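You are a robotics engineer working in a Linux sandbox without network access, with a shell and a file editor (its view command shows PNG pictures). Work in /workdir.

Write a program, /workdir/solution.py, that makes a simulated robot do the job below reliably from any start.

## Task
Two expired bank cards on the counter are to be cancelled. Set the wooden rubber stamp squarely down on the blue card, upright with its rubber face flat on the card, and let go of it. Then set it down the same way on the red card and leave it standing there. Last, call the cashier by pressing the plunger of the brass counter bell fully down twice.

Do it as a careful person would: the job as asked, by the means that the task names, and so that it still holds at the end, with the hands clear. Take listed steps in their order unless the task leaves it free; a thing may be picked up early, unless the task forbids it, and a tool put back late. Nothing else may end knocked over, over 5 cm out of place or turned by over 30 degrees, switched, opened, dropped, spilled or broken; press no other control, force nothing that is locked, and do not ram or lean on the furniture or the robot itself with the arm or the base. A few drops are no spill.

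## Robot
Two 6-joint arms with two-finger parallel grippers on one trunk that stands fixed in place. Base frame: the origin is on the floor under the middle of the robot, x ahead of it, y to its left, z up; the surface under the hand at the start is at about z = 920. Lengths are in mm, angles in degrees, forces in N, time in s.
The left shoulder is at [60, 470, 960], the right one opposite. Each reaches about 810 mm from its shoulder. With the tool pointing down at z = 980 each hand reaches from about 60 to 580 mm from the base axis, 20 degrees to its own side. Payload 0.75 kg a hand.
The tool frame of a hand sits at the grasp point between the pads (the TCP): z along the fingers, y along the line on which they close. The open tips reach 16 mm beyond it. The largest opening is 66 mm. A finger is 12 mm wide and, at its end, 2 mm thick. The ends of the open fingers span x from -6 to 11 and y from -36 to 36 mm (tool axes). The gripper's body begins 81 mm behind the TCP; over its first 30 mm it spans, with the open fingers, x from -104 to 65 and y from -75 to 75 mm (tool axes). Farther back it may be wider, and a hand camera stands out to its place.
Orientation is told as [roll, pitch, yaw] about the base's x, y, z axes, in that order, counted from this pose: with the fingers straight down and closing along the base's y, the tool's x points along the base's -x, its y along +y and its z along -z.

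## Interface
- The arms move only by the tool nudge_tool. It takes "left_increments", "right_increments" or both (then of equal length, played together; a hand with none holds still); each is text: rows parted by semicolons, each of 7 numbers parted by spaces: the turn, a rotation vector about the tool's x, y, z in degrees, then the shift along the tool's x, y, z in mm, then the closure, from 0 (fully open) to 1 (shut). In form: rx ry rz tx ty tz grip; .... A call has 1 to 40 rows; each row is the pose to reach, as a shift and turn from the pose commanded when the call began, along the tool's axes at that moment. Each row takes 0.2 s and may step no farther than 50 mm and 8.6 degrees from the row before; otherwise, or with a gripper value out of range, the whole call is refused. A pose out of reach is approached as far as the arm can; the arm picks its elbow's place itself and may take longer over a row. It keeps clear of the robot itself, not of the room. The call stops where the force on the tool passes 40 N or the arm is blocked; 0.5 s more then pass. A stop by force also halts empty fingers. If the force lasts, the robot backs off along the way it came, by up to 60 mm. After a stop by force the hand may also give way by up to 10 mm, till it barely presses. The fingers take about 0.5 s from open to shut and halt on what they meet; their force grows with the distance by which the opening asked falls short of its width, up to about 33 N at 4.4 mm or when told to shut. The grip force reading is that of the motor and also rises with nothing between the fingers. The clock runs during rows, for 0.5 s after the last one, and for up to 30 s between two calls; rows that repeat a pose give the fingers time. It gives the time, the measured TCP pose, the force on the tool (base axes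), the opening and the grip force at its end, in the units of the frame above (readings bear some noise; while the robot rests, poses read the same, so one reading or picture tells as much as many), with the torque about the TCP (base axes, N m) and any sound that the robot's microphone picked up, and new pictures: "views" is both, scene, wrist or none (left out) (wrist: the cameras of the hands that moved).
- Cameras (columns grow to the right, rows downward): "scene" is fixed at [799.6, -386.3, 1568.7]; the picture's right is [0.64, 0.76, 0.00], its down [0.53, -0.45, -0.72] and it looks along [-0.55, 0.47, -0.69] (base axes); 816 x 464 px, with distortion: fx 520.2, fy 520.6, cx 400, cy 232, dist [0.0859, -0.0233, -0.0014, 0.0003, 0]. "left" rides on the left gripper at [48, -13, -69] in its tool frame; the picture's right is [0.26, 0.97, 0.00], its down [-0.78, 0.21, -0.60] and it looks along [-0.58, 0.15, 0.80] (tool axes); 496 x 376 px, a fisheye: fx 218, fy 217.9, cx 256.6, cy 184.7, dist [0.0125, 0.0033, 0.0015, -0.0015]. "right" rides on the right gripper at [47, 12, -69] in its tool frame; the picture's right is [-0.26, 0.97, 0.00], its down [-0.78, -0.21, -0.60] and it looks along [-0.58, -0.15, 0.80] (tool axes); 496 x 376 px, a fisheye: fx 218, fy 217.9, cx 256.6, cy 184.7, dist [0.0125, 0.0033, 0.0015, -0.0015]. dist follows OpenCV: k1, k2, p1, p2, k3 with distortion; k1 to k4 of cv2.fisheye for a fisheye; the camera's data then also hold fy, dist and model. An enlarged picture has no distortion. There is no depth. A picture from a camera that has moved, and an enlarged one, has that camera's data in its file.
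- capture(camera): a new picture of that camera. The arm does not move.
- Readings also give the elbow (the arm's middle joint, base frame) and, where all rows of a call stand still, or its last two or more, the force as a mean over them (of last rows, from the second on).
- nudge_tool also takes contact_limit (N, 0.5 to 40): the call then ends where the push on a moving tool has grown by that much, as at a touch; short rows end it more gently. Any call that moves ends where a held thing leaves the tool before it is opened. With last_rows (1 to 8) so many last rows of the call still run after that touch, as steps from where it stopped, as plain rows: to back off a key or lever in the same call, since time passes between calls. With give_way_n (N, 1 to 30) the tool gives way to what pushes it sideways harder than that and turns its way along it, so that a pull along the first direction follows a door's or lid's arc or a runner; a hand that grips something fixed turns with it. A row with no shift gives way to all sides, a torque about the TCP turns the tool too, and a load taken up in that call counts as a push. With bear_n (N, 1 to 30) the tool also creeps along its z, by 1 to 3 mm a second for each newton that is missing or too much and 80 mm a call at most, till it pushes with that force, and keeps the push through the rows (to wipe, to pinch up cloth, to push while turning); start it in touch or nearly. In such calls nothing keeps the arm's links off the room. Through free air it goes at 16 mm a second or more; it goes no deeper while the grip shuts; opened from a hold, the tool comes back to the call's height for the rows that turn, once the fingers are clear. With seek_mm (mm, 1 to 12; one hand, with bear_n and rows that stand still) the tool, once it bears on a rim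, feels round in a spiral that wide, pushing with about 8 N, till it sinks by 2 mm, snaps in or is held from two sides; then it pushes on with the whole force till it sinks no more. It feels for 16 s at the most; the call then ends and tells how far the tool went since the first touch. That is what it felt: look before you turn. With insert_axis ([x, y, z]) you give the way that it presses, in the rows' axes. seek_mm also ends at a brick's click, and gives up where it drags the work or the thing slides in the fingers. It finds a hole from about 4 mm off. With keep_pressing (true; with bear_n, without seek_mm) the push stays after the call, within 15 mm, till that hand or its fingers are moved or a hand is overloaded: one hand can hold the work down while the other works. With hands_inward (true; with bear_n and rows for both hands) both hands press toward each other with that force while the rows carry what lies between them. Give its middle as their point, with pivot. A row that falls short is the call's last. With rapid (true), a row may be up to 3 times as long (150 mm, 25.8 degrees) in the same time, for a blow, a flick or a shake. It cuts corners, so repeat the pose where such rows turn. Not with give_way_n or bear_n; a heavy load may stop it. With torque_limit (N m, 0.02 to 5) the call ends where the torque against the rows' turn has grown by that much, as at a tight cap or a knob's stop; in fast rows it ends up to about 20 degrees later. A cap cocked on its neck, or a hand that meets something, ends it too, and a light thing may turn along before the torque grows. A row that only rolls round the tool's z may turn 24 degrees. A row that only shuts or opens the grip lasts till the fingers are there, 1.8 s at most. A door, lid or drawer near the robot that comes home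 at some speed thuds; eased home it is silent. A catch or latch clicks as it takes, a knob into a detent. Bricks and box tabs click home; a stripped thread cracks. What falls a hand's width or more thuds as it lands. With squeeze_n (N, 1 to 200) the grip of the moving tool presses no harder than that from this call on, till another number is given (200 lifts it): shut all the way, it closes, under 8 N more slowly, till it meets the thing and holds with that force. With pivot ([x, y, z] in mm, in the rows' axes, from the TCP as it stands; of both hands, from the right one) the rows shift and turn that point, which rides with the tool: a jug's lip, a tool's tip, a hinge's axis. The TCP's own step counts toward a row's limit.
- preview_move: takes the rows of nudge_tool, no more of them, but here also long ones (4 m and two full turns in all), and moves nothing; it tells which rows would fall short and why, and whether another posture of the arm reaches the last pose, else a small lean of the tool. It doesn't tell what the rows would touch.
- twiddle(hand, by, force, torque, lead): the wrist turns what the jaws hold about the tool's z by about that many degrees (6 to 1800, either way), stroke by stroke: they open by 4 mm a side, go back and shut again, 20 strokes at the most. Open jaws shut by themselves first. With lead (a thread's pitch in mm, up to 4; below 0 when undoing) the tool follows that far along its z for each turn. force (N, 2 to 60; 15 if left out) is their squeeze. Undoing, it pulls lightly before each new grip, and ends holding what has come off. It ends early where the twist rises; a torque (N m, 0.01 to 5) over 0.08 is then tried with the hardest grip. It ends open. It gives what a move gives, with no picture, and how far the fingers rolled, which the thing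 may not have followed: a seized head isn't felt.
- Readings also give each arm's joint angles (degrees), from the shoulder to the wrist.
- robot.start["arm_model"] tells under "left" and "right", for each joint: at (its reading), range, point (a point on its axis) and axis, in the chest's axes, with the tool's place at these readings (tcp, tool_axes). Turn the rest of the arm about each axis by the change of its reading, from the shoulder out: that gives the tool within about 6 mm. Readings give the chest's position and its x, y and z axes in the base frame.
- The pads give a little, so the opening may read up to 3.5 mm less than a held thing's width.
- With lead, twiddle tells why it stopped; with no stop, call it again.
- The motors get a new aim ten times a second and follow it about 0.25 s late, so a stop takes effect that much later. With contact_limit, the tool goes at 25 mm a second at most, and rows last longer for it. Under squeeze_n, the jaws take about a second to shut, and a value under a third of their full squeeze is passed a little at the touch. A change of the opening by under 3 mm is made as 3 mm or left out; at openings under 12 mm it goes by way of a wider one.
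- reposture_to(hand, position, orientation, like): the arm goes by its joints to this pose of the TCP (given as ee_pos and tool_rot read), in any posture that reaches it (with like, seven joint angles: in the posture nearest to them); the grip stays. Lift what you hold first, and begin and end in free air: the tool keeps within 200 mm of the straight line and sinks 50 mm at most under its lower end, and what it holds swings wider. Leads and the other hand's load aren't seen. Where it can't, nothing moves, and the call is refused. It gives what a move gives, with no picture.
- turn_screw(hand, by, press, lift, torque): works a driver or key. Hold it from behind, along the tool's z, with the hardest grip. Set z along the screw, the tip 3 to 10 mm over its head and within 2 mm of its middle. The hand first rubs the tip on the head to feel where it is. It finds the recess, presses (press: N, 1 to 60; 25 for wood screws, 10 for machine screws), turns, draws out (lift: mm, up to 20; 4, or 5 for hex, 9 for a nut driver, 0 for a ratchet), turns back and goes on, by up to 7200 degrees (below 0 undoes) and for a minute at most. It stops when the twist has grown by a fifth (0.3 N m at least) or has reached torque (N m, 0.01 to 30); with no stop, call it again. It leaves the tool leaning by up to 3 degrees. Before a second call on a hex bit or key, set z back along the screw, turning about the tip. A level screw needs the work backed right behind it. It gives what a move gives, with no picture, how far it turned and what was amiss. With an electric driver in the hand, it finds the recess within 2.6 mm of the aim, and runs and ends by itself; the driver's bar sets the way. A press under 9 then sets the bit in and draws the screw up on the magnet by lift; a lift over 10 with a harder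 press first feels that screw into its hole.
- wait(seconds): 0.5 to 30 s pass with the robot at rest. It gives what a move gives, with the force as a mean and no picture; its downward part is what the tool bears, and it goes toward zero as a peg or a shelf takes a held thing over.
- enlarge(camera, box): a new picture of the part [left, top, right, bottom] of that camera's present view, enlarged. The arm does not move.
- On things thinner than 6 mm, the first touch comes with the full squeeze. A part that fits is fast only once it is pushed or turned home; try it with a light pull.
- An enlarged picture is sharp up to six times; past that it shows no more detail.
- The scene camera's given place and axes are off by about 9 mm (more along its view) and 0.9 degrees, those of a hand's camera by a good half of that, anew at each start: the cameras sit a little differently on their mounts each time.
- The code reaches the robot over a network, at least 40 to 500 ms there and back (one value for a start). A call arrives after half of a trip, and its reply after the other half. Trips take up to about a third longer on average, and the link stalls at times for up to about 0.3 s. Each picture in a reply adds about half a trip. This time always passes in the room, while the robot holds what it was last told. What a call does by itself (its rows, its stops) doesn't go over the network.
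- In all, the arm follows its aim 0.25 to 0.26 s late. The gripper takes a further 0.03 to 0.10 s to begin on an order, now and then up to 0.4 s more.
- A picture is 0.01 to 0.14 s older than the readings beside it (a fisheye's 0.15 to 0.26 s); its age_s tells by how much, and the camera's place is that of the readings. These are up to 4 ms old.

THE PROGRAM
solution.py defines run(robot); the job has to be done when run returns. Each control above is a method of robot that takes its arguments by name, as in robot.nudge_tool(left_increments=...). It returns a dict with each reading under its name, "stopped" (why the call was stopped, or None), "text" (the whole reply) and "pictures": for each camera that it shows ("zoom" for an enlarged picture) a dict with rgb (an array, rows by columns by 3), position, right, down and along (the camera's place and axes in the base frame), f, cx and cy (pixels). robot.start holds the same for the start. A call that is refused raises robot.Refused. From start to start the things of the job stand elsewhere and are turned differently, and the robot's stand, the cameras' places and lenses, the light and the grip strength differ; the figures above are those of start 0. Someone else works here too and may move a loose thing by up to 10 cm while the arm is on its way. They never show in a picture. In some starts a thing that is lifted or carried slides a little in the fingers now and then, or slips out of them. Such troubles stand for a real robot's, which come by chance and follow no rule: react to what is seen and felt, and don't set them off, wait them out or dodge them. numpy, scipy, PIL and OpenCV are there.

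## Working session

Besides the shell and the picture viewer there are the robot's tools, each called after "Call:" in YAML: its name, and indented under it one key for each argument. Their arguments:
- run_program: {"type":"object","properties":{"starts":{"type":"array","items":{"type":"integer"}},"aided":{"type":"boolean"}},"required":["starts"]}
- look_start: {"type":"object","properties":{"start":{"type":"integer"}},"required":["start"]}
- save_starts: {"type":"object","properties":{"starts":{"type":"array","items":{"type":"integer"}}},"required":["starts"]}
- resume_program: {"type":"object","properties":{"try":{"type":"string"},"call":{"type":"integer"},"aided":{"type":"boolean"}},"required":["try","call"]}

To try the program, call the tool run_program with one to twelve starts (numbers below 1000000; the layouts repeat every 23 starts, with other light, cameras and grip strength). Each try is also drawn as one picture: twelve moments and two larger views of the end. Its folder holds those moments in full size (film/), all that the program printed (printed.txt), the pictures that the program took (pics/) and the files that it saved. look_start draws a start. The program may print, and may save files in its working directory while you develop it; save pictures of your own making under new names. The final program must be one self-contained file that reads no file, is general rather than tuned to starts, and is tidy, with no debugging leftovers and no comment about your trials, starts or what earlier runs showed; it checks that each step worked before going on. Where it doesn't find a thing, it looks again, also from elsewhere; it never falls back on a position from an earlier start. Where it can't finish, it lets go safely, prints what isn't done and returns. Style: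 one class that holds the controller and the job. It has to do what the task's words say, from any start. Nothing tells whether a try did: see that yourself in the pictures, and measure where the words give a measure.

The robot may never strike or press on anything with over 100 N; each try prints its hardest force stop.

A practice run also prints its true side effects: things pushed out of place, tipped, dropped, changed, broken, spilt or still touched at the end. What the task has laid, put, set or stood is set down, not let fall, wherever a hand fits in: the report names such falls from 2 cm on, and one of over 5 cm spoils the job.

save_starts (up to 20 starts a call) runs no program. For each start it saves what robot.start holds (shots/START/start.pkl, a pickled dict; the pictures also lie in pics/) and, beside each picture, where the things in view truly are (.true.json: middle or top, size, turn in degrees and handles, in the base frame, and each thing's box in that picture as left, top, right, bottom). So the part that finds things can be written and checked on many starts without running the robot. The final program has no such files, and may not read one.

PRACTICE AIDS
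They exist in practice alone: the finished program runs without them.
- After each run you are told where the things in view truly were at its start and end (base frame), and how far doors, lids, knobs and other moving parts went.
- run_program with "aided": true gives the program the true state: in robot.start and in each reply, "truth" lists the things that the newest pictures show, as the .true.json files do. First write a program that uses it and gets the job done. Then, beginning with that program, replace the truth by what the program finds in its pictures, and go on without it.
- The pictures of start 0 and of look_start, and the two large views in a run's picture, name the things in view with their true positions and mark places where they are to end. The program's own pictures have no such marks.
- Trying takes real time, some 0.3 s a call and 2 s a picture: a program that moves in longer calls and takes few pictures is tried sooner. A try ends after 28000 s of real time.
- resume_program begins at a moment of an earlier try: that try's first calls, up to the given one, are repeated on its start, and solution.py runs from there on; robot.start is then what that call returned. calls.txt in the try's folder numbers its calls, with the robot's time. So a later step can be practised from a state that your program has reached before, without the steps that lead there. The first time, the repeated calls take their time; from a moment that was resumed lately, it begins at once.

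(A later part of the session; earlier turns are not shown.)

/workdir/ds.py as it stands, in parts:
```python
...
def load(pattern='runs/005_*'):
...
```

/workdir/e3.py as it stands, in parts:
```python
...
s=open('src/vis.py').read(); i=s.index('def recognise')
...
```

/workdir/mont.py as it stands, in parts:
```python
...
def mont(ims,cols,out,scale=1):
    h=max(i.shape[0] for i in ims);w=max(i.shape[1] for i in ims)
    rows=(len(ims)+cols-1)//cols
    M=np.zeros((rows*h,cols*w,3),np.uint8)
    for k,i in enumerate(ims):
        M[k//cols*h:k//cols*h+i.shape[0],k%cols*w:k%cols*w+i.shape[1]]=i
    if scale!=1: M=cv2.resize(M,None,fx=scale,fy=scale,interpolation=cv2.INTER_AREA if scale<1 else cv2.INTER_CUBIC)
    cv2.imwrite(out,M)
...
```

Call:
run_program:
  starts: [230,231,232,233,234,235,236,237,238,239,240,241]

```text
start 230: the program ran to its end; ended at 123 s after 90 calls; force stops 0; side effects: none; picture: runs/012_start230/film.png
truly, at the start (base frame, mm): rubber stamp middle [338.0, 65.0, 959.0], turned 9.0 degrees; bank card middle [416.0, -94.0, 920.0], turned 125.0 degrees; bank card middle [429.0, -223.0, 920.0], turned 10.0 degrees; bell plunger middle [448.0, 120.0, 978.0], slid to -0.0 (shut 0.0, open 7.0); counter bell middle [448.0, 120.0, 944.0], turned 90.0 degrees; fifty banknote middle [400.0, 270.0, 921.0], its own corners [[433.0, 205.0, 920.0], [433.0, 335.0, 920.0], [367.0, 335.0, 920.0], [367.0, 205.0, 921.0]], 100% lying open
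truly, at the end (base frame, mm): rubber stamp middle [428.0, -221.0, 960.0], turned -170.0 degrees; bank card middle [416.0, -94.0, 920.0], turned 125.0 degrees; bank card middle [429.0, -223.0, 920.0], turned 10.0 degrees; bell plunger middle [450.0, 118.0, 978.0], slid to -0.0 (shut 0.0, open 7.0); fifty banknote middle [400.0, 270.0, 921.0], its own corners [[433.0, 205.0, 920.0], [433.0, 335.0, 920.0], [367.0, 335.0, 920.0], [367.0, 205.0, 921.0]], 100% lying open; counter bell middle [450.0, 118.0, 944.0], turned 90.0 degrees
truly, parts that move: bell plunger slides from 0 (shut) to 7 (open) mm: -0 at the start, -0 to 7 on the way, -0 at the end; cash drawer slides from 0 (shut) to 170 (open) mm: 1 at the start, 1 to 1 on the way, 1 at the end; till void key slides from 0 (shut) to 4 (open) mm: -0 at the start, -0 to -0 on the way, -0 at the end; till cash key slides from 0 (shut) to 4 (open) mm: -0 at the start, -0 to -0 on the way, -0 at the end

start 231: the program ran to its end; ended at 160 s after 124 calls; force stops 0; side effects: none; picture: runs/012_start231/film.png
truly, at the start (base frame, mm): rubber stamp middle [334.0, 31.0, 959.0], turned -95.0 degrees; bank card middle [475.0, 39.0, 920.0], turned -59.0 degrees; bank card middle [370.0, -104.0, 920.0], turned 35.0 degrees; bell plunger middle [426.0, 170.0, 978.0], slid to -0.0 (shut 0.0, open 7.0); counter bell middle [426.0, 170.0, 944.0], turned 90.0 degrees; fifty banknote middle [400.0, 320.0, 921.0], its own corners [[433.0, 255.0, 920.0], [433.0, 385.0, 920.0], [367.0, 385.0, 920.0], [367.0, 255.0, 921.0]], 100% lying open
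truly, at the end (base frame, mm): rubber stamp middle [372.0, -103.0, 960.0], turned -144.0 degrees; bank card middle [475.0, 39.0, 920.0], turned -59.0 degrees; bank card middle [370.0, -104.0, 920.0], turned 35.0 degrees; bell plunger middle [428.0, 168.0, 978.0], slid to -0.0 (shut 0.0, open 7.0); fifty banknote middle [400.0, 320.0, 921.0], its own corners [[433.0, 255.0, 920.0], [433.0, 385.0, 920.0], [367.0, 385.0, 920.0], [367.0, 255.0, 921.0]], 100% lying open; counter bell middle [428.0, 168.0, 944.0], turned 90.0 degrees
truly, parts that move: bell plunger slides from 0 (shut) to 7 (open) mm: -0 at the start, -0 to 7 on the way, -0 at the end; till cash key slides from 0 (shut) to 4 (open) mm: -0 at the start, -0 to -0 on the way, -0 at the end

start 232: the program ran to its end; ended at 185 s after 126 calls; force stops 0; side effects: none; picture: runs/012_start232/film.png
truly, at the start (base frame, mm): rubber stamp middle [379.0, 105.0, 959.0], turned 137.0 degrees; bank card middle [357.0, -11.0, 920.0], turned 80.0 degrees; bank card middle [366.0, -228.0, 920.0], turned -53.0 degrees; bell plunger middle [512.0, 120.0, 978.0], slid to -0.0 (shut 0.0, open 7.0); fifty banknote middle [400.0, 270.0, 921.0], its own corners [[433.0, 205.0, 920.0], [433.0, 335.0, 920.0], [367.0, 335.0, 920.0], [367.0, 205.0, 921.0]], 100% lying open; counter bell middle [512.0, 120.0, 944.0], turned 90.0 degrees
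truly, at the end (base frame, mm): rubber stamp middle [365.0, -227.0, 960.0], turned 127.0 degrees; bank card middle [357.0, -11.0, 920.0], turned 80.0 degrees; bank card middle [366.0, -228.0, 920.0], turned -53.0 degrees; bell plunger middle [513.0, 119.0, 978.0], slid to -0.0 (shut 0.0, open 7.0); fifty banknote middle [400.0, 270.0, 921.0], its own corners [[433.0, 205.0, 920.0], [433.0, 335.0, 920.0], [367.0, 335.0, 920.0], [367.0, 205.0, 921.0]], 100% lying open; counter bell middle [513.0, 119.0, 944.0], turned 90.0 degrees
truly, parts that move: bell plunger slides from 0 (shut) to 7 (open) mm: -0 at the start, -0 to 7 on the way, -0 at the end; till cash key slides from 0 (shut) to 4 (open) mm: -0 at the start, -0 to -0 on the way, -0 at the end; cash drawer slides from 0 (shut) to 170 (open) mm: 1 at the start, 1 to 1 on the way, 1 at the end

start 233: the program ran to its end; ended at 124 s after 90 calls; force stops 0; side effects: none; picture: runs/012_start233/film.png
truly, at the start (base frame, mm): rubber stamp middle [332.0, 40.0, 959.0], turned -109.0 degrees; bank card middle [429.0, -13.0, 920.0], turned 73.0 degrees; bank card middle [500.0, -130.0, 920.0], turned -98.0 degrees; bell plunger middle [453.0, 120.0, 978.0], slid to -0.0 (shut 0.0, open 7.0); counter bell middle [453.0, 120.0, 944.0], turned 90.0 degrees; fifty banknote middle [400.0, 270.0, 921.0], its own corners [[433.0, 205.0, 920.0], [433.0, 335.0, 920.0], [367.0, 335.0, 920.0], [367.0, 205.0, 921.0]], 100% lying open
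truly, at the end (base frame, mm): rubber stamp middle [503.0, -128.0, 960.0], turned -99.0 degrees; bank card middle [429.0, -13.0, 920.0], turned 73.0 degrees; bank card middle [500.0, -130.0, 920.0], turned -98.0 degrees; bell plunger middle [456.0, 117.0, 978.0], slid to -0.0 (shut 0.0, open 7.0); fifty banknote middle [400.0, 270.0, 921.0], its own corners [[433.0, 205.0, 920.0], [433.0, 335.0, 920.0], [367.0, 335.0, 920.0], [367.0, 205.0, 921.0]], 100% lying open; counter bell middle [456.0, 117.0, 944.0], turned 90.0 degrees
truly, parts that move: bell plunger slides from 0 (shut) to 7 (open) mm: -0 at the start, -0 to 7 on the way, -0 at the end; till cash key slides from 0 (shut) to 4 (open) mm: -0 at the start, -0 to -0 on the way, -0 at the end

start 234: the program ran to its end; ended at 157 s after 100 calls; force stops 0; side effects: none; picture: runs/012_start234/film.png
truly, at the start (base frame, mm): rubber stamp middle [338.0, -99.0, 959.0], turned -15.0 degrees; bank card middle [435.0, -178.0, 920.0], turned 29.0 degrees; bank card middle [348.0, -346.0, 920.0], turned -65.0 degrees; bell plunger middle [454.0, 20.0, 978.0], slid to -0.0 (shut 0.0, open 7.0); fifty banknote middle [400.0, 170.0, 921.0], its own corners [[433.0, 105.0, 920.0], [433.0, 235.0, 920.0], [367.0, 235.0, 920.0], [367.0, 105.0, 921.0]], 100% lying open; counter bell middle [454.0, 20.0, 944.0], turned 90.0 degrees
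truly, at the end (base frame, mm): rubber stamp middle [351.0, -345.0, 960.0], turned -64.0 degrees; bank card middle [435.0, -178.0, 920.0], turned 29.0 degrees; bank card middle [348.0, -346.0, 920.0], turned -65.0 degrees; bell plunger middle [458.0, 18.0, 978.0], slid to -0.0 (shut 0.0, open 7.0); fifty banknote middle [400.0, 170.0, 921.0], its own corners [[433.0, 105.0, 920.0], [433.0, 235.0, 920.0], [367.0, 235.0, 920.0], [367.0, 105.0, 921.0]], 100% lying open; counter bell middle [458.0, 18.0, 944.0], turned 90.0 degrees
truly, parts that move: bell plunger slides from 0 (shut) to 7 (open) mm: -0 at the start, -0 to 7 on the way, -0 at the end; cash drawer slides from 0 (shut) to 170 (open) mm: 1 at the start, 1 to 1 on the way, 1 at the end; till void key slides from 0 (shut) to 4 (open) mm: -0 at the start, -0 to -0 on the way, -0 at the end; till clear key slides from 0 (shut) to 4 (open) mm: -0 at the start, -0 to -0 on the way, -0 at the end; till cash key slides from 0 (shut) to 4 (open) mm: -0 at the start, -0 to -0 on the way, -0 at the end; till 9 key slides from 0 (shut) to 4 (open) mm: -0 at the start, -0 to -0 on the way, -0 at the end; till no sale key slides from 0 (shut) to 4 (open) mm: -0 at the start, -0 to -0 on the way, -0 at the end; till 8 key slides from 0 (shut) to 4 (open) mm: -0 at the start, -0 to -0 on the way, -0 at the end

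start 235: the program ran to its end; ended at 159 s after 96 calls; force stops 0; side effects: none; picture: runs/012_start235/film.png
truly, at the start (base frame, mm): rubber stamp middle [329.0, 21.0, 959.0], turned -88.0 degrees; bank card middle [436.0, -84.0, 920.0], turned -169.0 degrees; bank card middle [403.0, -181.0, 920.0], turned 45.0 degrees; bell plunger middle [419.0, 120.0, 978.0], slid to -0.0 (shut 0.0, open 7.0); counter bell middle [419.0, 120.0, 944.0], turned 90.0 degrees; fifty banknote middle [400.0, 270.0, 921.0], its own corners [[433.0, 205.0, 920.0], [433.0, 335.0, 920.0], [367.0, 335.0, 920.0], [367.0, 205.0, 921.0]], 100% lying open
truly, at the end (base frame, mm): rubber stamp middle [405.0, -180.0, 960.0], turned -136.0 degrees; bank card middle [436.0, -84.0, 920.0], turned -169.0 degrees; bank card middle [403.0, -181.0, 920.0], turned 45.0 degrees; bell plunger middle [421.0, 118.0, 978.0], slid to -0.0 (shut 0.0, open 7.0); fifty banknote middle [400.0, 270.0, 921.0], its own corners [[433.0, 205.0, 920.0], [433.0, 335.0, 920.0], [367.0, 335.0, 920.0], [367.0, 205.0, 921.0]], 100% lying open; counter bell middle [421.0, 118.0, 944.0], turned 90.0 degrees
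truly, parts that move: bell plunger slides from 0 (shut) to 7 (open) mm: -0 at the start, -0 to 7 on the way, -0 at the end; cash drawer slides from 0 (shut) to 170 (open) mm: 1 at the start, 1 to 1 on the way, 1 at the end; till cash key slides from 0 (shut) to 4 (open) mm: -0 at the start, -0 to -0 on the way, -0 at the end

start 236: the program ran to its end; ended at 120 s after 94 calls; force stops 0; side effects: none; picture: runs/012_start236/film.png
truly, at the start (base frame, mm): rubber stamp middle [369.0, -23.0, 959.0], turned -126.0 degrees; bank card middle [477.0, -47.0, 920.0], turned 21.0 degrees; bank card middle [410.0, -118.0, 920.0], turned 177.0 degrees; bell plunger middle [525.0, 74.0, 978.0], slid to -0.0 (shut 0.0, open 7.0); fifty banknote middle [400.0, 220.0, 921.0], its own corners [[433.0, 155.0, 920.0], [433.0, 285.0, 920.0], [367.0, 285.0, 920.0], [367.0, 155.0, 921.0]], 100% lying open; counter bell middle [525.0, 74.0, 944.0], turned 90.0 degrees
truly, at the end (base frame, mm): rubber stamp middle [410.0, -116.0, 960.0], turned 177.0 degrees; bank card middle [477.0, -47.0, 920.0], turned 21.0 degrees; bank card middle [410.0, -118.0, 920.0], turned 177.0 degrees; bell plunger middle [527.0, 72.0, 978.0], slid to -0.0 (shut 0.0, open 7.0); fifty banknote middle [400.0, 220.0, 921.0], its own corners [[433.0, 155.0, 920.0], [433.0, 285.0, 920.0], [367.0, 285.0, 920.0], [367.0, 155.0, 921.0]], 100% lying open; counter bell middle [527.0, 72.0, 944.0], turned 90.0 degrees
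truly, parts that move: bell plunger slides from 0 (shut) to 7 (open) mm: -0 at the start, -0 to 7 on the way, -0 at the end; till cash key slides from 0 (shut) to 4 (open) mm: -0 at the start, -0 to -0 on the way, -0 at the end

start 237: the program ran to its end; ended at 138 s after 95 calls; force stops 0; side effects: none; picture: runs/012_start237/film.png
truly, at the start (base frame, mm): rubber stamp middle [315.0, 100.0, 959.0], turned 90.0 degrees; bank card middle [474.0, -80.0, 920.0], turned -53.0 degrees; bank card middle [427.0, -187.0, 920.0], turned 25.0 degrees; bell plunger middle [415.0, 170.0, 978.0], slid to -0.0 (shut 0.0, open 7.0); counter bell middle [415.0, 170.0, 944.0], turned 90.0 degrees; fifty banknote middle [400.0, 320.0, 921.0], its own corners [[433.0, 255.0, 920.0], [433.0, 385.0, 920.0], [367.0, 385.0, 920.0], [367.0, 255.0, 921.0]], 100% lying open
truly, at the end (base frame, mm): rubber stamp middle [427.0, -186.0, 960.0], turned -156.0 degrees; bank card middle [474.0, -80.0, 920.0], turned -53.0 degrees; bank card middle [427.0, -187.0, 920.0], turned 24.0 degrees; bell plunger middle [416.0, 169.0, 978.0], slid to -0.0 (shut 0.0, open 7.0); fifty banknote middle [400.0, 320.0, 921.0], its own corners [[433.0, 255.0, 920.0], [433.0, 385.0, 920.0], [367.0, 385.0, 920.0], [367.0, 255.0, 921.0]], 100% lying open; counter bell middle [416.0, 169.0, 944.0], turned 90.0 degrees
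truly, parts that move: bell plunger slides from 0 (shut) to 7 (open) mm: -0 at the start, -0 to 7 on the way, -0 at the end; till cash key slides from 0 (shut) to 4 (open) mm: -0 at the start, -0 to -0 on the way, -0 at the end

start 238: the program ran to its end; ended at 155 s after 97 calls; force stops 0; side effects: none; picture: runs/012_start238/film.png
truly, at the start (base frame, mm): rubber stamp middle [370.0, 150.0, 959.0], turned 90.0 degrees; bank card middle [470.0, 16.0, 920.0], turned -48.0 degrees; bank card middle [385.0, -163.0, 920.0], turned -178.0 degrees; bell plunger middle [470.0, 220.0, 978.0], slid to -0.0 (shut 0.0, open 7.0); counter bell middle [470.0, 220.0, 944.0], turned 90.0 degrees; fifty banknote middle [450.0, 370.0, 921.0], its own corners [[483.0, 305.0, 920.0], [483.0, 435.0, 920.0], [417.0, 435.0, 920.0], [417.0, 305.0, 921.0]], 100% lying open
truly, at the end (base frame, mm): rubber stamp middle [385.0, -161.0, 960.0], turned -178.0 degrees; bank card middle [470.0, 16.0, 920.0], turned -48.0 degrees; bank card middle [385.0, -163.0, 920.0], turned -178.0 degrees; bell plunger middle [471.0, 220.0, 978.0], slid to -0.0 (shut 0.0, open 7.0); fifty banknote middle [450.0, 370.0, 921.0], its own corners [[483.0, 305.0, 920.0], [483.0, 435.0, 920.0], [417.0, 435.0, 920.0], [417.0, 305.0, 921.0]], 100% lying open; counter bell middle [471.0, 220.0, 944.0], turned 90.0 degrees
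truly, parts that move: bell plunger slides from 0 (shut) to 7 (open) mm: -0 at the start, -0 to 7 on the way, -0 at the end; till void key slides from 0 (shut) to 4 (open) mm: -0 at the start, -0 to -0 on the way, -0 at the end; till cash key slides from 0 (shut) to 4 (open) mm: -0 at the start, -0 to -0 on the way, -0 at the end

start 239: the program ran to its end; ended at 163 s after 122 calls; force stops 0; side effects: none; picture: runs/012_start239/film.png
truly, at the start (base frame, mm): rubber stamp middle [388.0, 146.0, 959.0], turned -165.0 degrees; bank card middle [453.0, -63.0, 920.0], turned 35.0 degrees; bank card middle [326.0, -141.0, 920.0], turned -77.0 degrees; bell plunger middle [507.0, 170.0, 978.0], slid to -0.0 (shut 0.0, open 7.0); fifty banknote middle [400.0, 320.0, 921.0], its own corners [[433.0, 255.0, 920.0], [433.0, 385.0, 920.0], [367.0, 385.0, 920.0], [367.0, 255.0, 921.0]], 100% lying open; counter bell middle [507.0, 170.0, 944.0], turned 90.0 degrees; delivery note middle [630.0, 370.0, 920.0], its own corners [[707.0, 323.0, 920.0], [700.0, 428.0, 920.0], [553.0, 417.0, 920.0], [560.0, 312.0, 920.0]], 100% lying open
truly, at the end (base frame, mm): rubber stamp middle [328.0, -139.0, 960.0], turned -77.0 degrees; bank card middle [453.0, -63.0, 920.0], turned 35.0 degrees; bank card middle [326.0, -141.0, 920.0], turned -76.0 degrees; bell plunger middle [510.0, 168.0, 978.0], slid to -0.0 (shut 0.0, open 7.0); fifty banknote middle [400.0, 320.0, 921.0], its own corners [[433.0, 255.0, 920.0], [433.0, 385.0, 920.0], [367.0, 385.0, 920.0], [367.0, 255.0, 921.0]], 100% lying open; counter bell middle [510.0, 168.0, 944.0], turned 90.0 degrees
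truly, parts that move: bell plunger slides from 0 (shut) to 7 (open) mm: -0 at the start, -0 to 7 on the way, -0 at the end; till cash key slides from 0 (shut) to 4 (open) mm: -0 at the start, -0 to -0 on the way, -0 at the end

start 240: the program ran to its end; ended at 118 s after 97 calls; force stops 0; side effects: none; picture: runs/012_start240/film.png
truly, at the start (base frame, mm): rubber stamp middle [348.0, -5.0, 959.0], turned 4.0 degrees; bank card middle [344.0, -91.0, 920.0], turned 30.0 degrees; bank card middle [375.0, -206.0, 920.0], turned 50.0 degrees; bell plunger middle [508.0, 20.0, 978.0], slid to -0.0 (shut 0.0, open 7.0); fifty banknote middle [400.0, 170.0, 921.0], its own corners [[433.0, 105.0, 920.0], [433.0, 235.0, 920.0], [367.0, 235.0, 920.0], [367.0, 105.0, 921.0]], 100% lying open; counter bell middle [508.0, 20.0, 944.0], turned 90.0 degrees; delivery note middle [630.0, 220.0, 920.0], its own corners [[707.0, 173.0, 920.0], [700.0, 278.0, 920.0], [552.0, 267.0, 920.0], [560.0, 163.0, 920.0]], 100% lying open
truly, at the end (base frame, mm): rubber stamp middle [376.0, -207.0, 960.0], turned 50.0 degrees; bank card middle [344.0, -91.0, 920.0], turned 30.0 degrees; bank card middle [375.0, -206.0, 920.0], turned 50.0 degrees; bell plunger middle [511.0, 17.0, 978.0], slid to -0.0 (shut 0.0, open 7.0); fifty banknote middle [400.0, 170.0, 921.0], its own corners [[433.0, 105.0, 920.0], [433.0, 235.0, 920.0], [367.0, 235.0, 920.0], [367.0, 105.0, 921.0]], 100% lying open
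truly, parts that move: bell plunger slides from 0 (shut) to 7 (open) mm: -0 at the start, -0 to 7 on the way, -0 at the end; cash drawer slides from 0 (shut) to 170 (open) mm: 1 at the start, 1 to 1 on the way, 1 at the end; till cash key slides from 0 (shut) to 4 (open) mm: -0 at the start, -0 to -0 on the way, -0 at the end

start 241: the program ran to its end; ended at 179 s after 129 calls; force stops 0; side effects: none; picture: runs/012_start241/film.png
truly, at the start (base frame, mm): rubber stamp middle [440.0, 59.0, 959.0], turned -88.0 degrees; bank card middle [462.0, -116.0, 920.0], turned -35.0 degrees; bank card middle [499.0, -314.0, 920.0], turned 155.0 degrees; bell plunger middle [529.0, 70.0, 978.0], slid to -0.0 (shut 0.0, open 7.0); counter bell middle [529.0, 70.0, 944.0], turned 90.0 degrees; fifty banknote middle [500.0, 220.0, 921.0], its own corners [[533.0, 155.0, 920.0], [533.0, 285.0, 920.0], [467.0, 285.0, 920.0], [467.0, 155.0, 921.0]], 100% lying open
truly, at the end (base frame, mm): rubber stamp middle [499.0, -314.0, 960.0], turned -25.0 degrees; bank card middle [462.0, -116.0, 920.0], turned -35.0 degrees; bank card middle [499.0, -314.0, 920.0], turned 155.0 degrees; bell plunger middle [532.0, 67.0, 978.0], slid to -0.0 (shut 0.0, open 7.0); fifty banknote middle [500.0, 220.0, 921.0], its own corners [[533.0, 155.0, 920.0], [533.0, 285.0, 920.0], [467.0, 285.0, 920.0], [467.0, 155.0, 921.0]], 100% lying open; counter bell middle [532.0, 67.0, 944.0], turned 90.0 degrees
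truly, parts that move: bell plunger slides from 0 (shut) to 7 (open) mm: -0 at the start, -0 to 7 on the way, -0 at the end; till cash key slides from 0 (shut) to 4 (open) mm: -0 at the start, -0 to -0 on the way, -0 at the end
```

```bash
cd /workdir && for d in runs/012_*; do echo "$d: $(cat $d/printed.txt | head -5)"; done; cut -c1-110 runs/012_start230/calls.txt | sed -n 25,92p; ls runs/012_start230/pics | tail -5; cat mont.py
```

```text
runs/012_start230: 
runs/012_start231: 
runs/012_start232: 
runs/012_start233: 
runs/012_start234: 
runs/012_start235: 
runs/012_start236: 
runs/012_start237: 
runs/012_start238: 
runs/012_start239: 
runs/012_start240: 
runs/012_start241: 
25 29.6 s enlarge
26 34.6 s nudge_tool
27 34.6 s enlarge
28 37.2 s nudge_tool
29 37.3 s enlarge
30 39.2 s nudge_tool
31 39.3 s enlarge
32 40.9 s nudge_tool
33 42.9 s nudge_tool
34 44.9 s nudge_tool
35 46.6 s nudge_tool
36 46.7 s enlarge
37 53.2 s nudge_tool
38 53.3 s enlarge
39 53.7 s enlarge
40 54.0 s enlarge
41 54.3 s enlarge
42 54.6 s enlarge
43 54.9 s enlarge
44 57.2 s nudge_tool
45 57.3 s enlarge
46 59.7 s nudge_tool
47 59.8 s enlarge
48 62.6 s nudge_tool
49 64.6 s nudge_tool
50 64.7 s enlarge
51 65.0 s enlarge
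52 65.3 s enlarge
53 73.2 s nudge_tool
54 73.3 s enlarge
55 76.5 s nudge_tool
56 76.5 s enlarge
57 78.2 s nudge_tool
58 78.3 s enlarge
59 80.0 s nudge_tool
60 82.6 s nudge_tool
61 84.5 s nudge_tool
62 86.1 s nudge_tool
63 86.2 s enlarge
64 91.2 s nudge_tool
65 94.6 s nudge_tool
66 94.6 s enlarge
67 94.9 s enlarge
68 95.2 s enlarge
69 95.5 s enlarge
70 95.8 s enlarge
71 96.1 s enlarge
72 97.9 s nudge_tool
73 101.1 s nudge_tool
74 101.1 s enlarge
75 102.3 s nudge_tool
76 102.4 s enlarge
77 104.8 s nudge_tool
78 106.0 s nudge_tool
79 107.8 s nudge_tool
80 108.8 s nudge_tool
81 108.8 s enlarge
82 111.4 s nudge_tool
83 112.6 s nudge_tool
84 114.4 s nudge_tool
85 116.4 s nudge_tool
86 117.4 s nudge_tool
87 121.0 s nudge_tool
88 122.5 s nudge_tool
89 122.6 s enlarge
90 123.0 s enlarge
097_zoom.png
107_zoom.json
107_zoom.png
108_zoom.json
108_zoom.png
import sys,cv2,numpy as np
def mont(ims,cols,out,scale=1):
    h=max(i.shape[0] for i in ims);w=max(i.shape[1] for i in ims)
    rows=(len(ims)+cols-1)//cols
    M=np.zeros((rows*h,cols*w,3),np.uint8)
    for k,i in enumerate(ims):
        M[k//cols*h:k//cols*h+i.shape[0],k%cols*w:k%cols*w+i.shape[1]]=i
    if scale!=1: M=cv2.resize(M,None,fx=scale,fy=scale,interpolation=cv2.INTER_AREA if scale<1 else cv2.INTER_CUBIC)
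    cv2.imwrite(out,M)
if __name__=='__main__':
    out,cols,scale=sys.argv[1],int(sys.argv[2]),float(sys.argv[3])
    ims=[]
    for f in sys.argv[4:]:
        i=cv2.imread(f); cv2.putText(i,f[-34:],(3,14),0,0.5,(0,255,255),1); ims.append(i)
    mont(ims,cols,out,scale)
```

View /workdir/runs/012_start230/film.png

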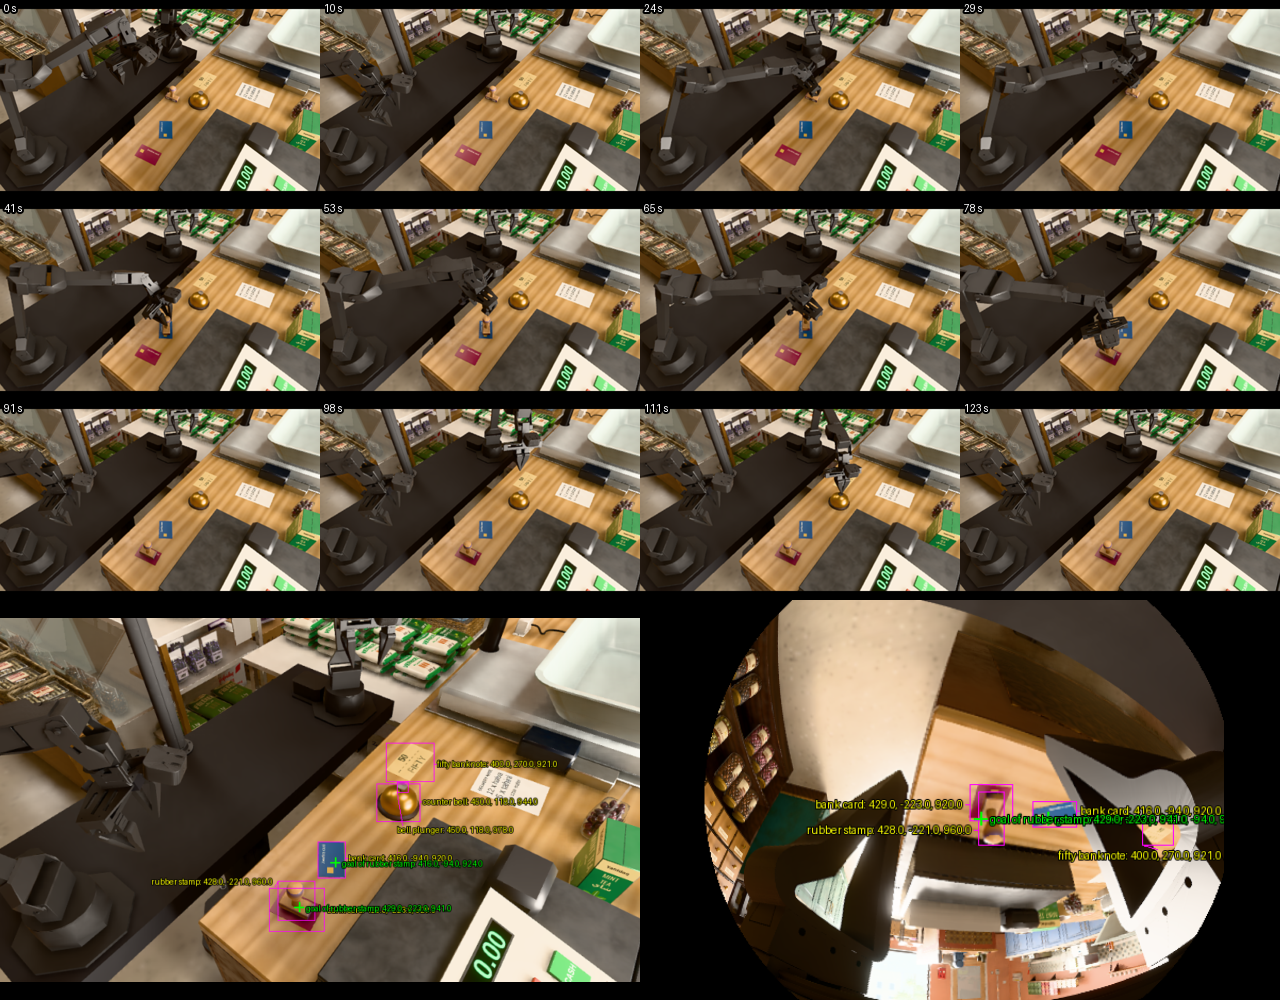

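```bash
cd /workdir && ls runs/012_start230/pics | grep png | tr '\n' ' '; echo; ls runs/012_start230/film | tr '\n' ' '; cat runs/012_start230/pics/097_zoom.json | head -c 600; echo; grep -c -E "enlarge|capture" runs/012_start230/calls.txt; sed -n 1,24p runs/012_start230/calls.txt | tr '\n' ';'
```

```text
000_left.png 000_right.png 000_scene.png 001_left.png 002_right.png 006_scene.png 007_zoom.png 008_zoom.png 009_zoom.png 010_zoom.png 013_zoom.png 014_zoom.png 015_zoom.png 016_zoom.png 017_zoom.png 018_zoom.png 020_zoom.png 023_zoom.png 027_zoom.png 028_zoom.png 029_zoom.png 032_zoom.png 034_zoom.png 036_zoom.png 043_zoom.png 046_zoom.png 047_zoom.png 048_zoom.png 049_zoom.png 050_zoom.png 051_zoom.png 053_zoom.png 056_zoom.png 059_zoom.png 060_zoom.png 062_zoom.png 065_zoom.png 067_zoom.png 069_zoom.png 076_zoom.png 080_zoom.png 081_zoom.png 082_zoom.png 083_zoom.png 084_zoom.png 085_zoom.png 089_zoom.png 091_zoom.png 097_zoom.png 107_zoom.png 108_zoom.png 
00_0s.png 01_10s.png 02_24s.png 03_29s.png 04_41s.png 05_53s.png 06_65s.png 07_78s.png 08_91s.png 09_98s.png 10_111s.png 11_123s.png {"position": [390.1, 154.8, 1062.8], "right": [0.4354, 0.8991, -0.0447], "down": [0.5325, -0.2172, 0.8181], "along": [0.726, -0.38, -0.5733], "f": 360.8, "cx": 191.8, "cy": 494.3, "age_s": 0.169}
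48
1 0.1 s capture;2 0.8 s capture;3 6.3 s nudge_tool;4 10.1 s nudge_tool;5 10.1 s capture;6 11.1 s enlarge;7 11.5 s enlarge;8 12.3 s enlarge;9 13.0 s enlarge;10 16.9 s nudge_tool;11 17.0 s enlarge;12 17.4 s enlarge;13 17.7 s enlarge;14 18.0 s enlarge;15 18.3 s enlarge;16 18.6 s enlarge;17 21.1 s nudge_tool;18 21.2 s enlarge;19 23.6 s nudge_tool;20 23.7 s enlarge;21 26.9 s nudge_tool;22 28.9 s nudge_tool;23 29.0 s enlarge;24 29.3 s enlarge;
```

```bash
cd /workdir && cat > ver.py <<'EOF'
import sys,glob,cv2,json,numpy as np,os
from mont import mont
ims=[]
for d in sorted(glob.glob(f'runs/{sys.argv[1]}_*'),key=lambda d:int(d.split('start')[1])):
    calls=[l.split()[3] for l in open(d+'/calls.txt') if len(l.split())>3]
    pics=[p for p in sorted(glob.glob(d+'/pics/*.png')) if '/000_' not in p]
    k=0;run=0;sel=[]
    for c in calls:
        if c=='nudge_tool': run+=1; continue
        if run>=3 and k<len(pics):
            j=json.load(open(pics[k][:-3]+'json'))
            if 1085<j['position'][2]<1300: sel.append(pics[k])
        k+=1;run=0
    for p in sel:
        i=cv2.imread(p); s=190/max(i.shape[:2]); i=cv2.resize(i,None,fx=s,fy=s,interpolation=cv2.INTER_AREA)
        cv2.putText(i,d.split('start')[1]+':'+os.path.basename(p)[:3],(3,14),0,0.5,(0,255,0),1); ims.append(i)
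    t=open(d+'/printed.txt').read().strip()
    if t: print(d,t[:400])
mont(ims,7,'v/s.png')
EOF
python3 ver.py 012
```

```text
(no output)
```

View /workdir/v/s.png

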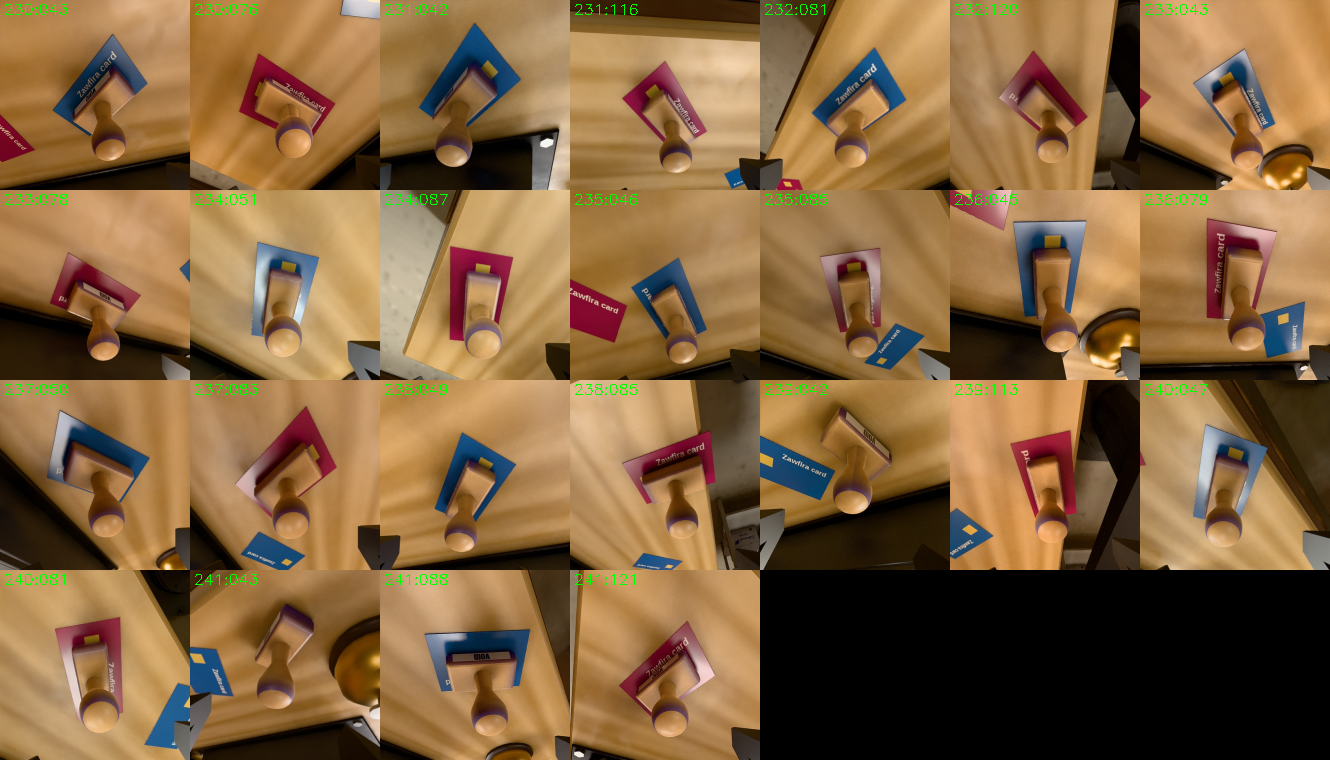

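```bash
cd /workdir && ls runs/012_start239/pics | grep png | sed -n 36,56p | tr '\n' ' '; python3 mont.py v/s.png 6 0.4 $(ls runs/012_start239/pics/0[78]*.png | head -12)
```

```text
065_zoom.png 067_zoom.png 070_zoom.png 072_zoom.png 078_zoom.png 081_zoom.png 082_zoom.png 083_zoom.png 084_zoom.png 085_zoom.png 086_zoom.png 088_zoom.png 091_zoom.png 093_zoom.png 097_zoom.png 098_zoom.png 099_zoom.png 102_zoom.png 104_zoom.png 106_zoom.png 113_zoom.png 
```

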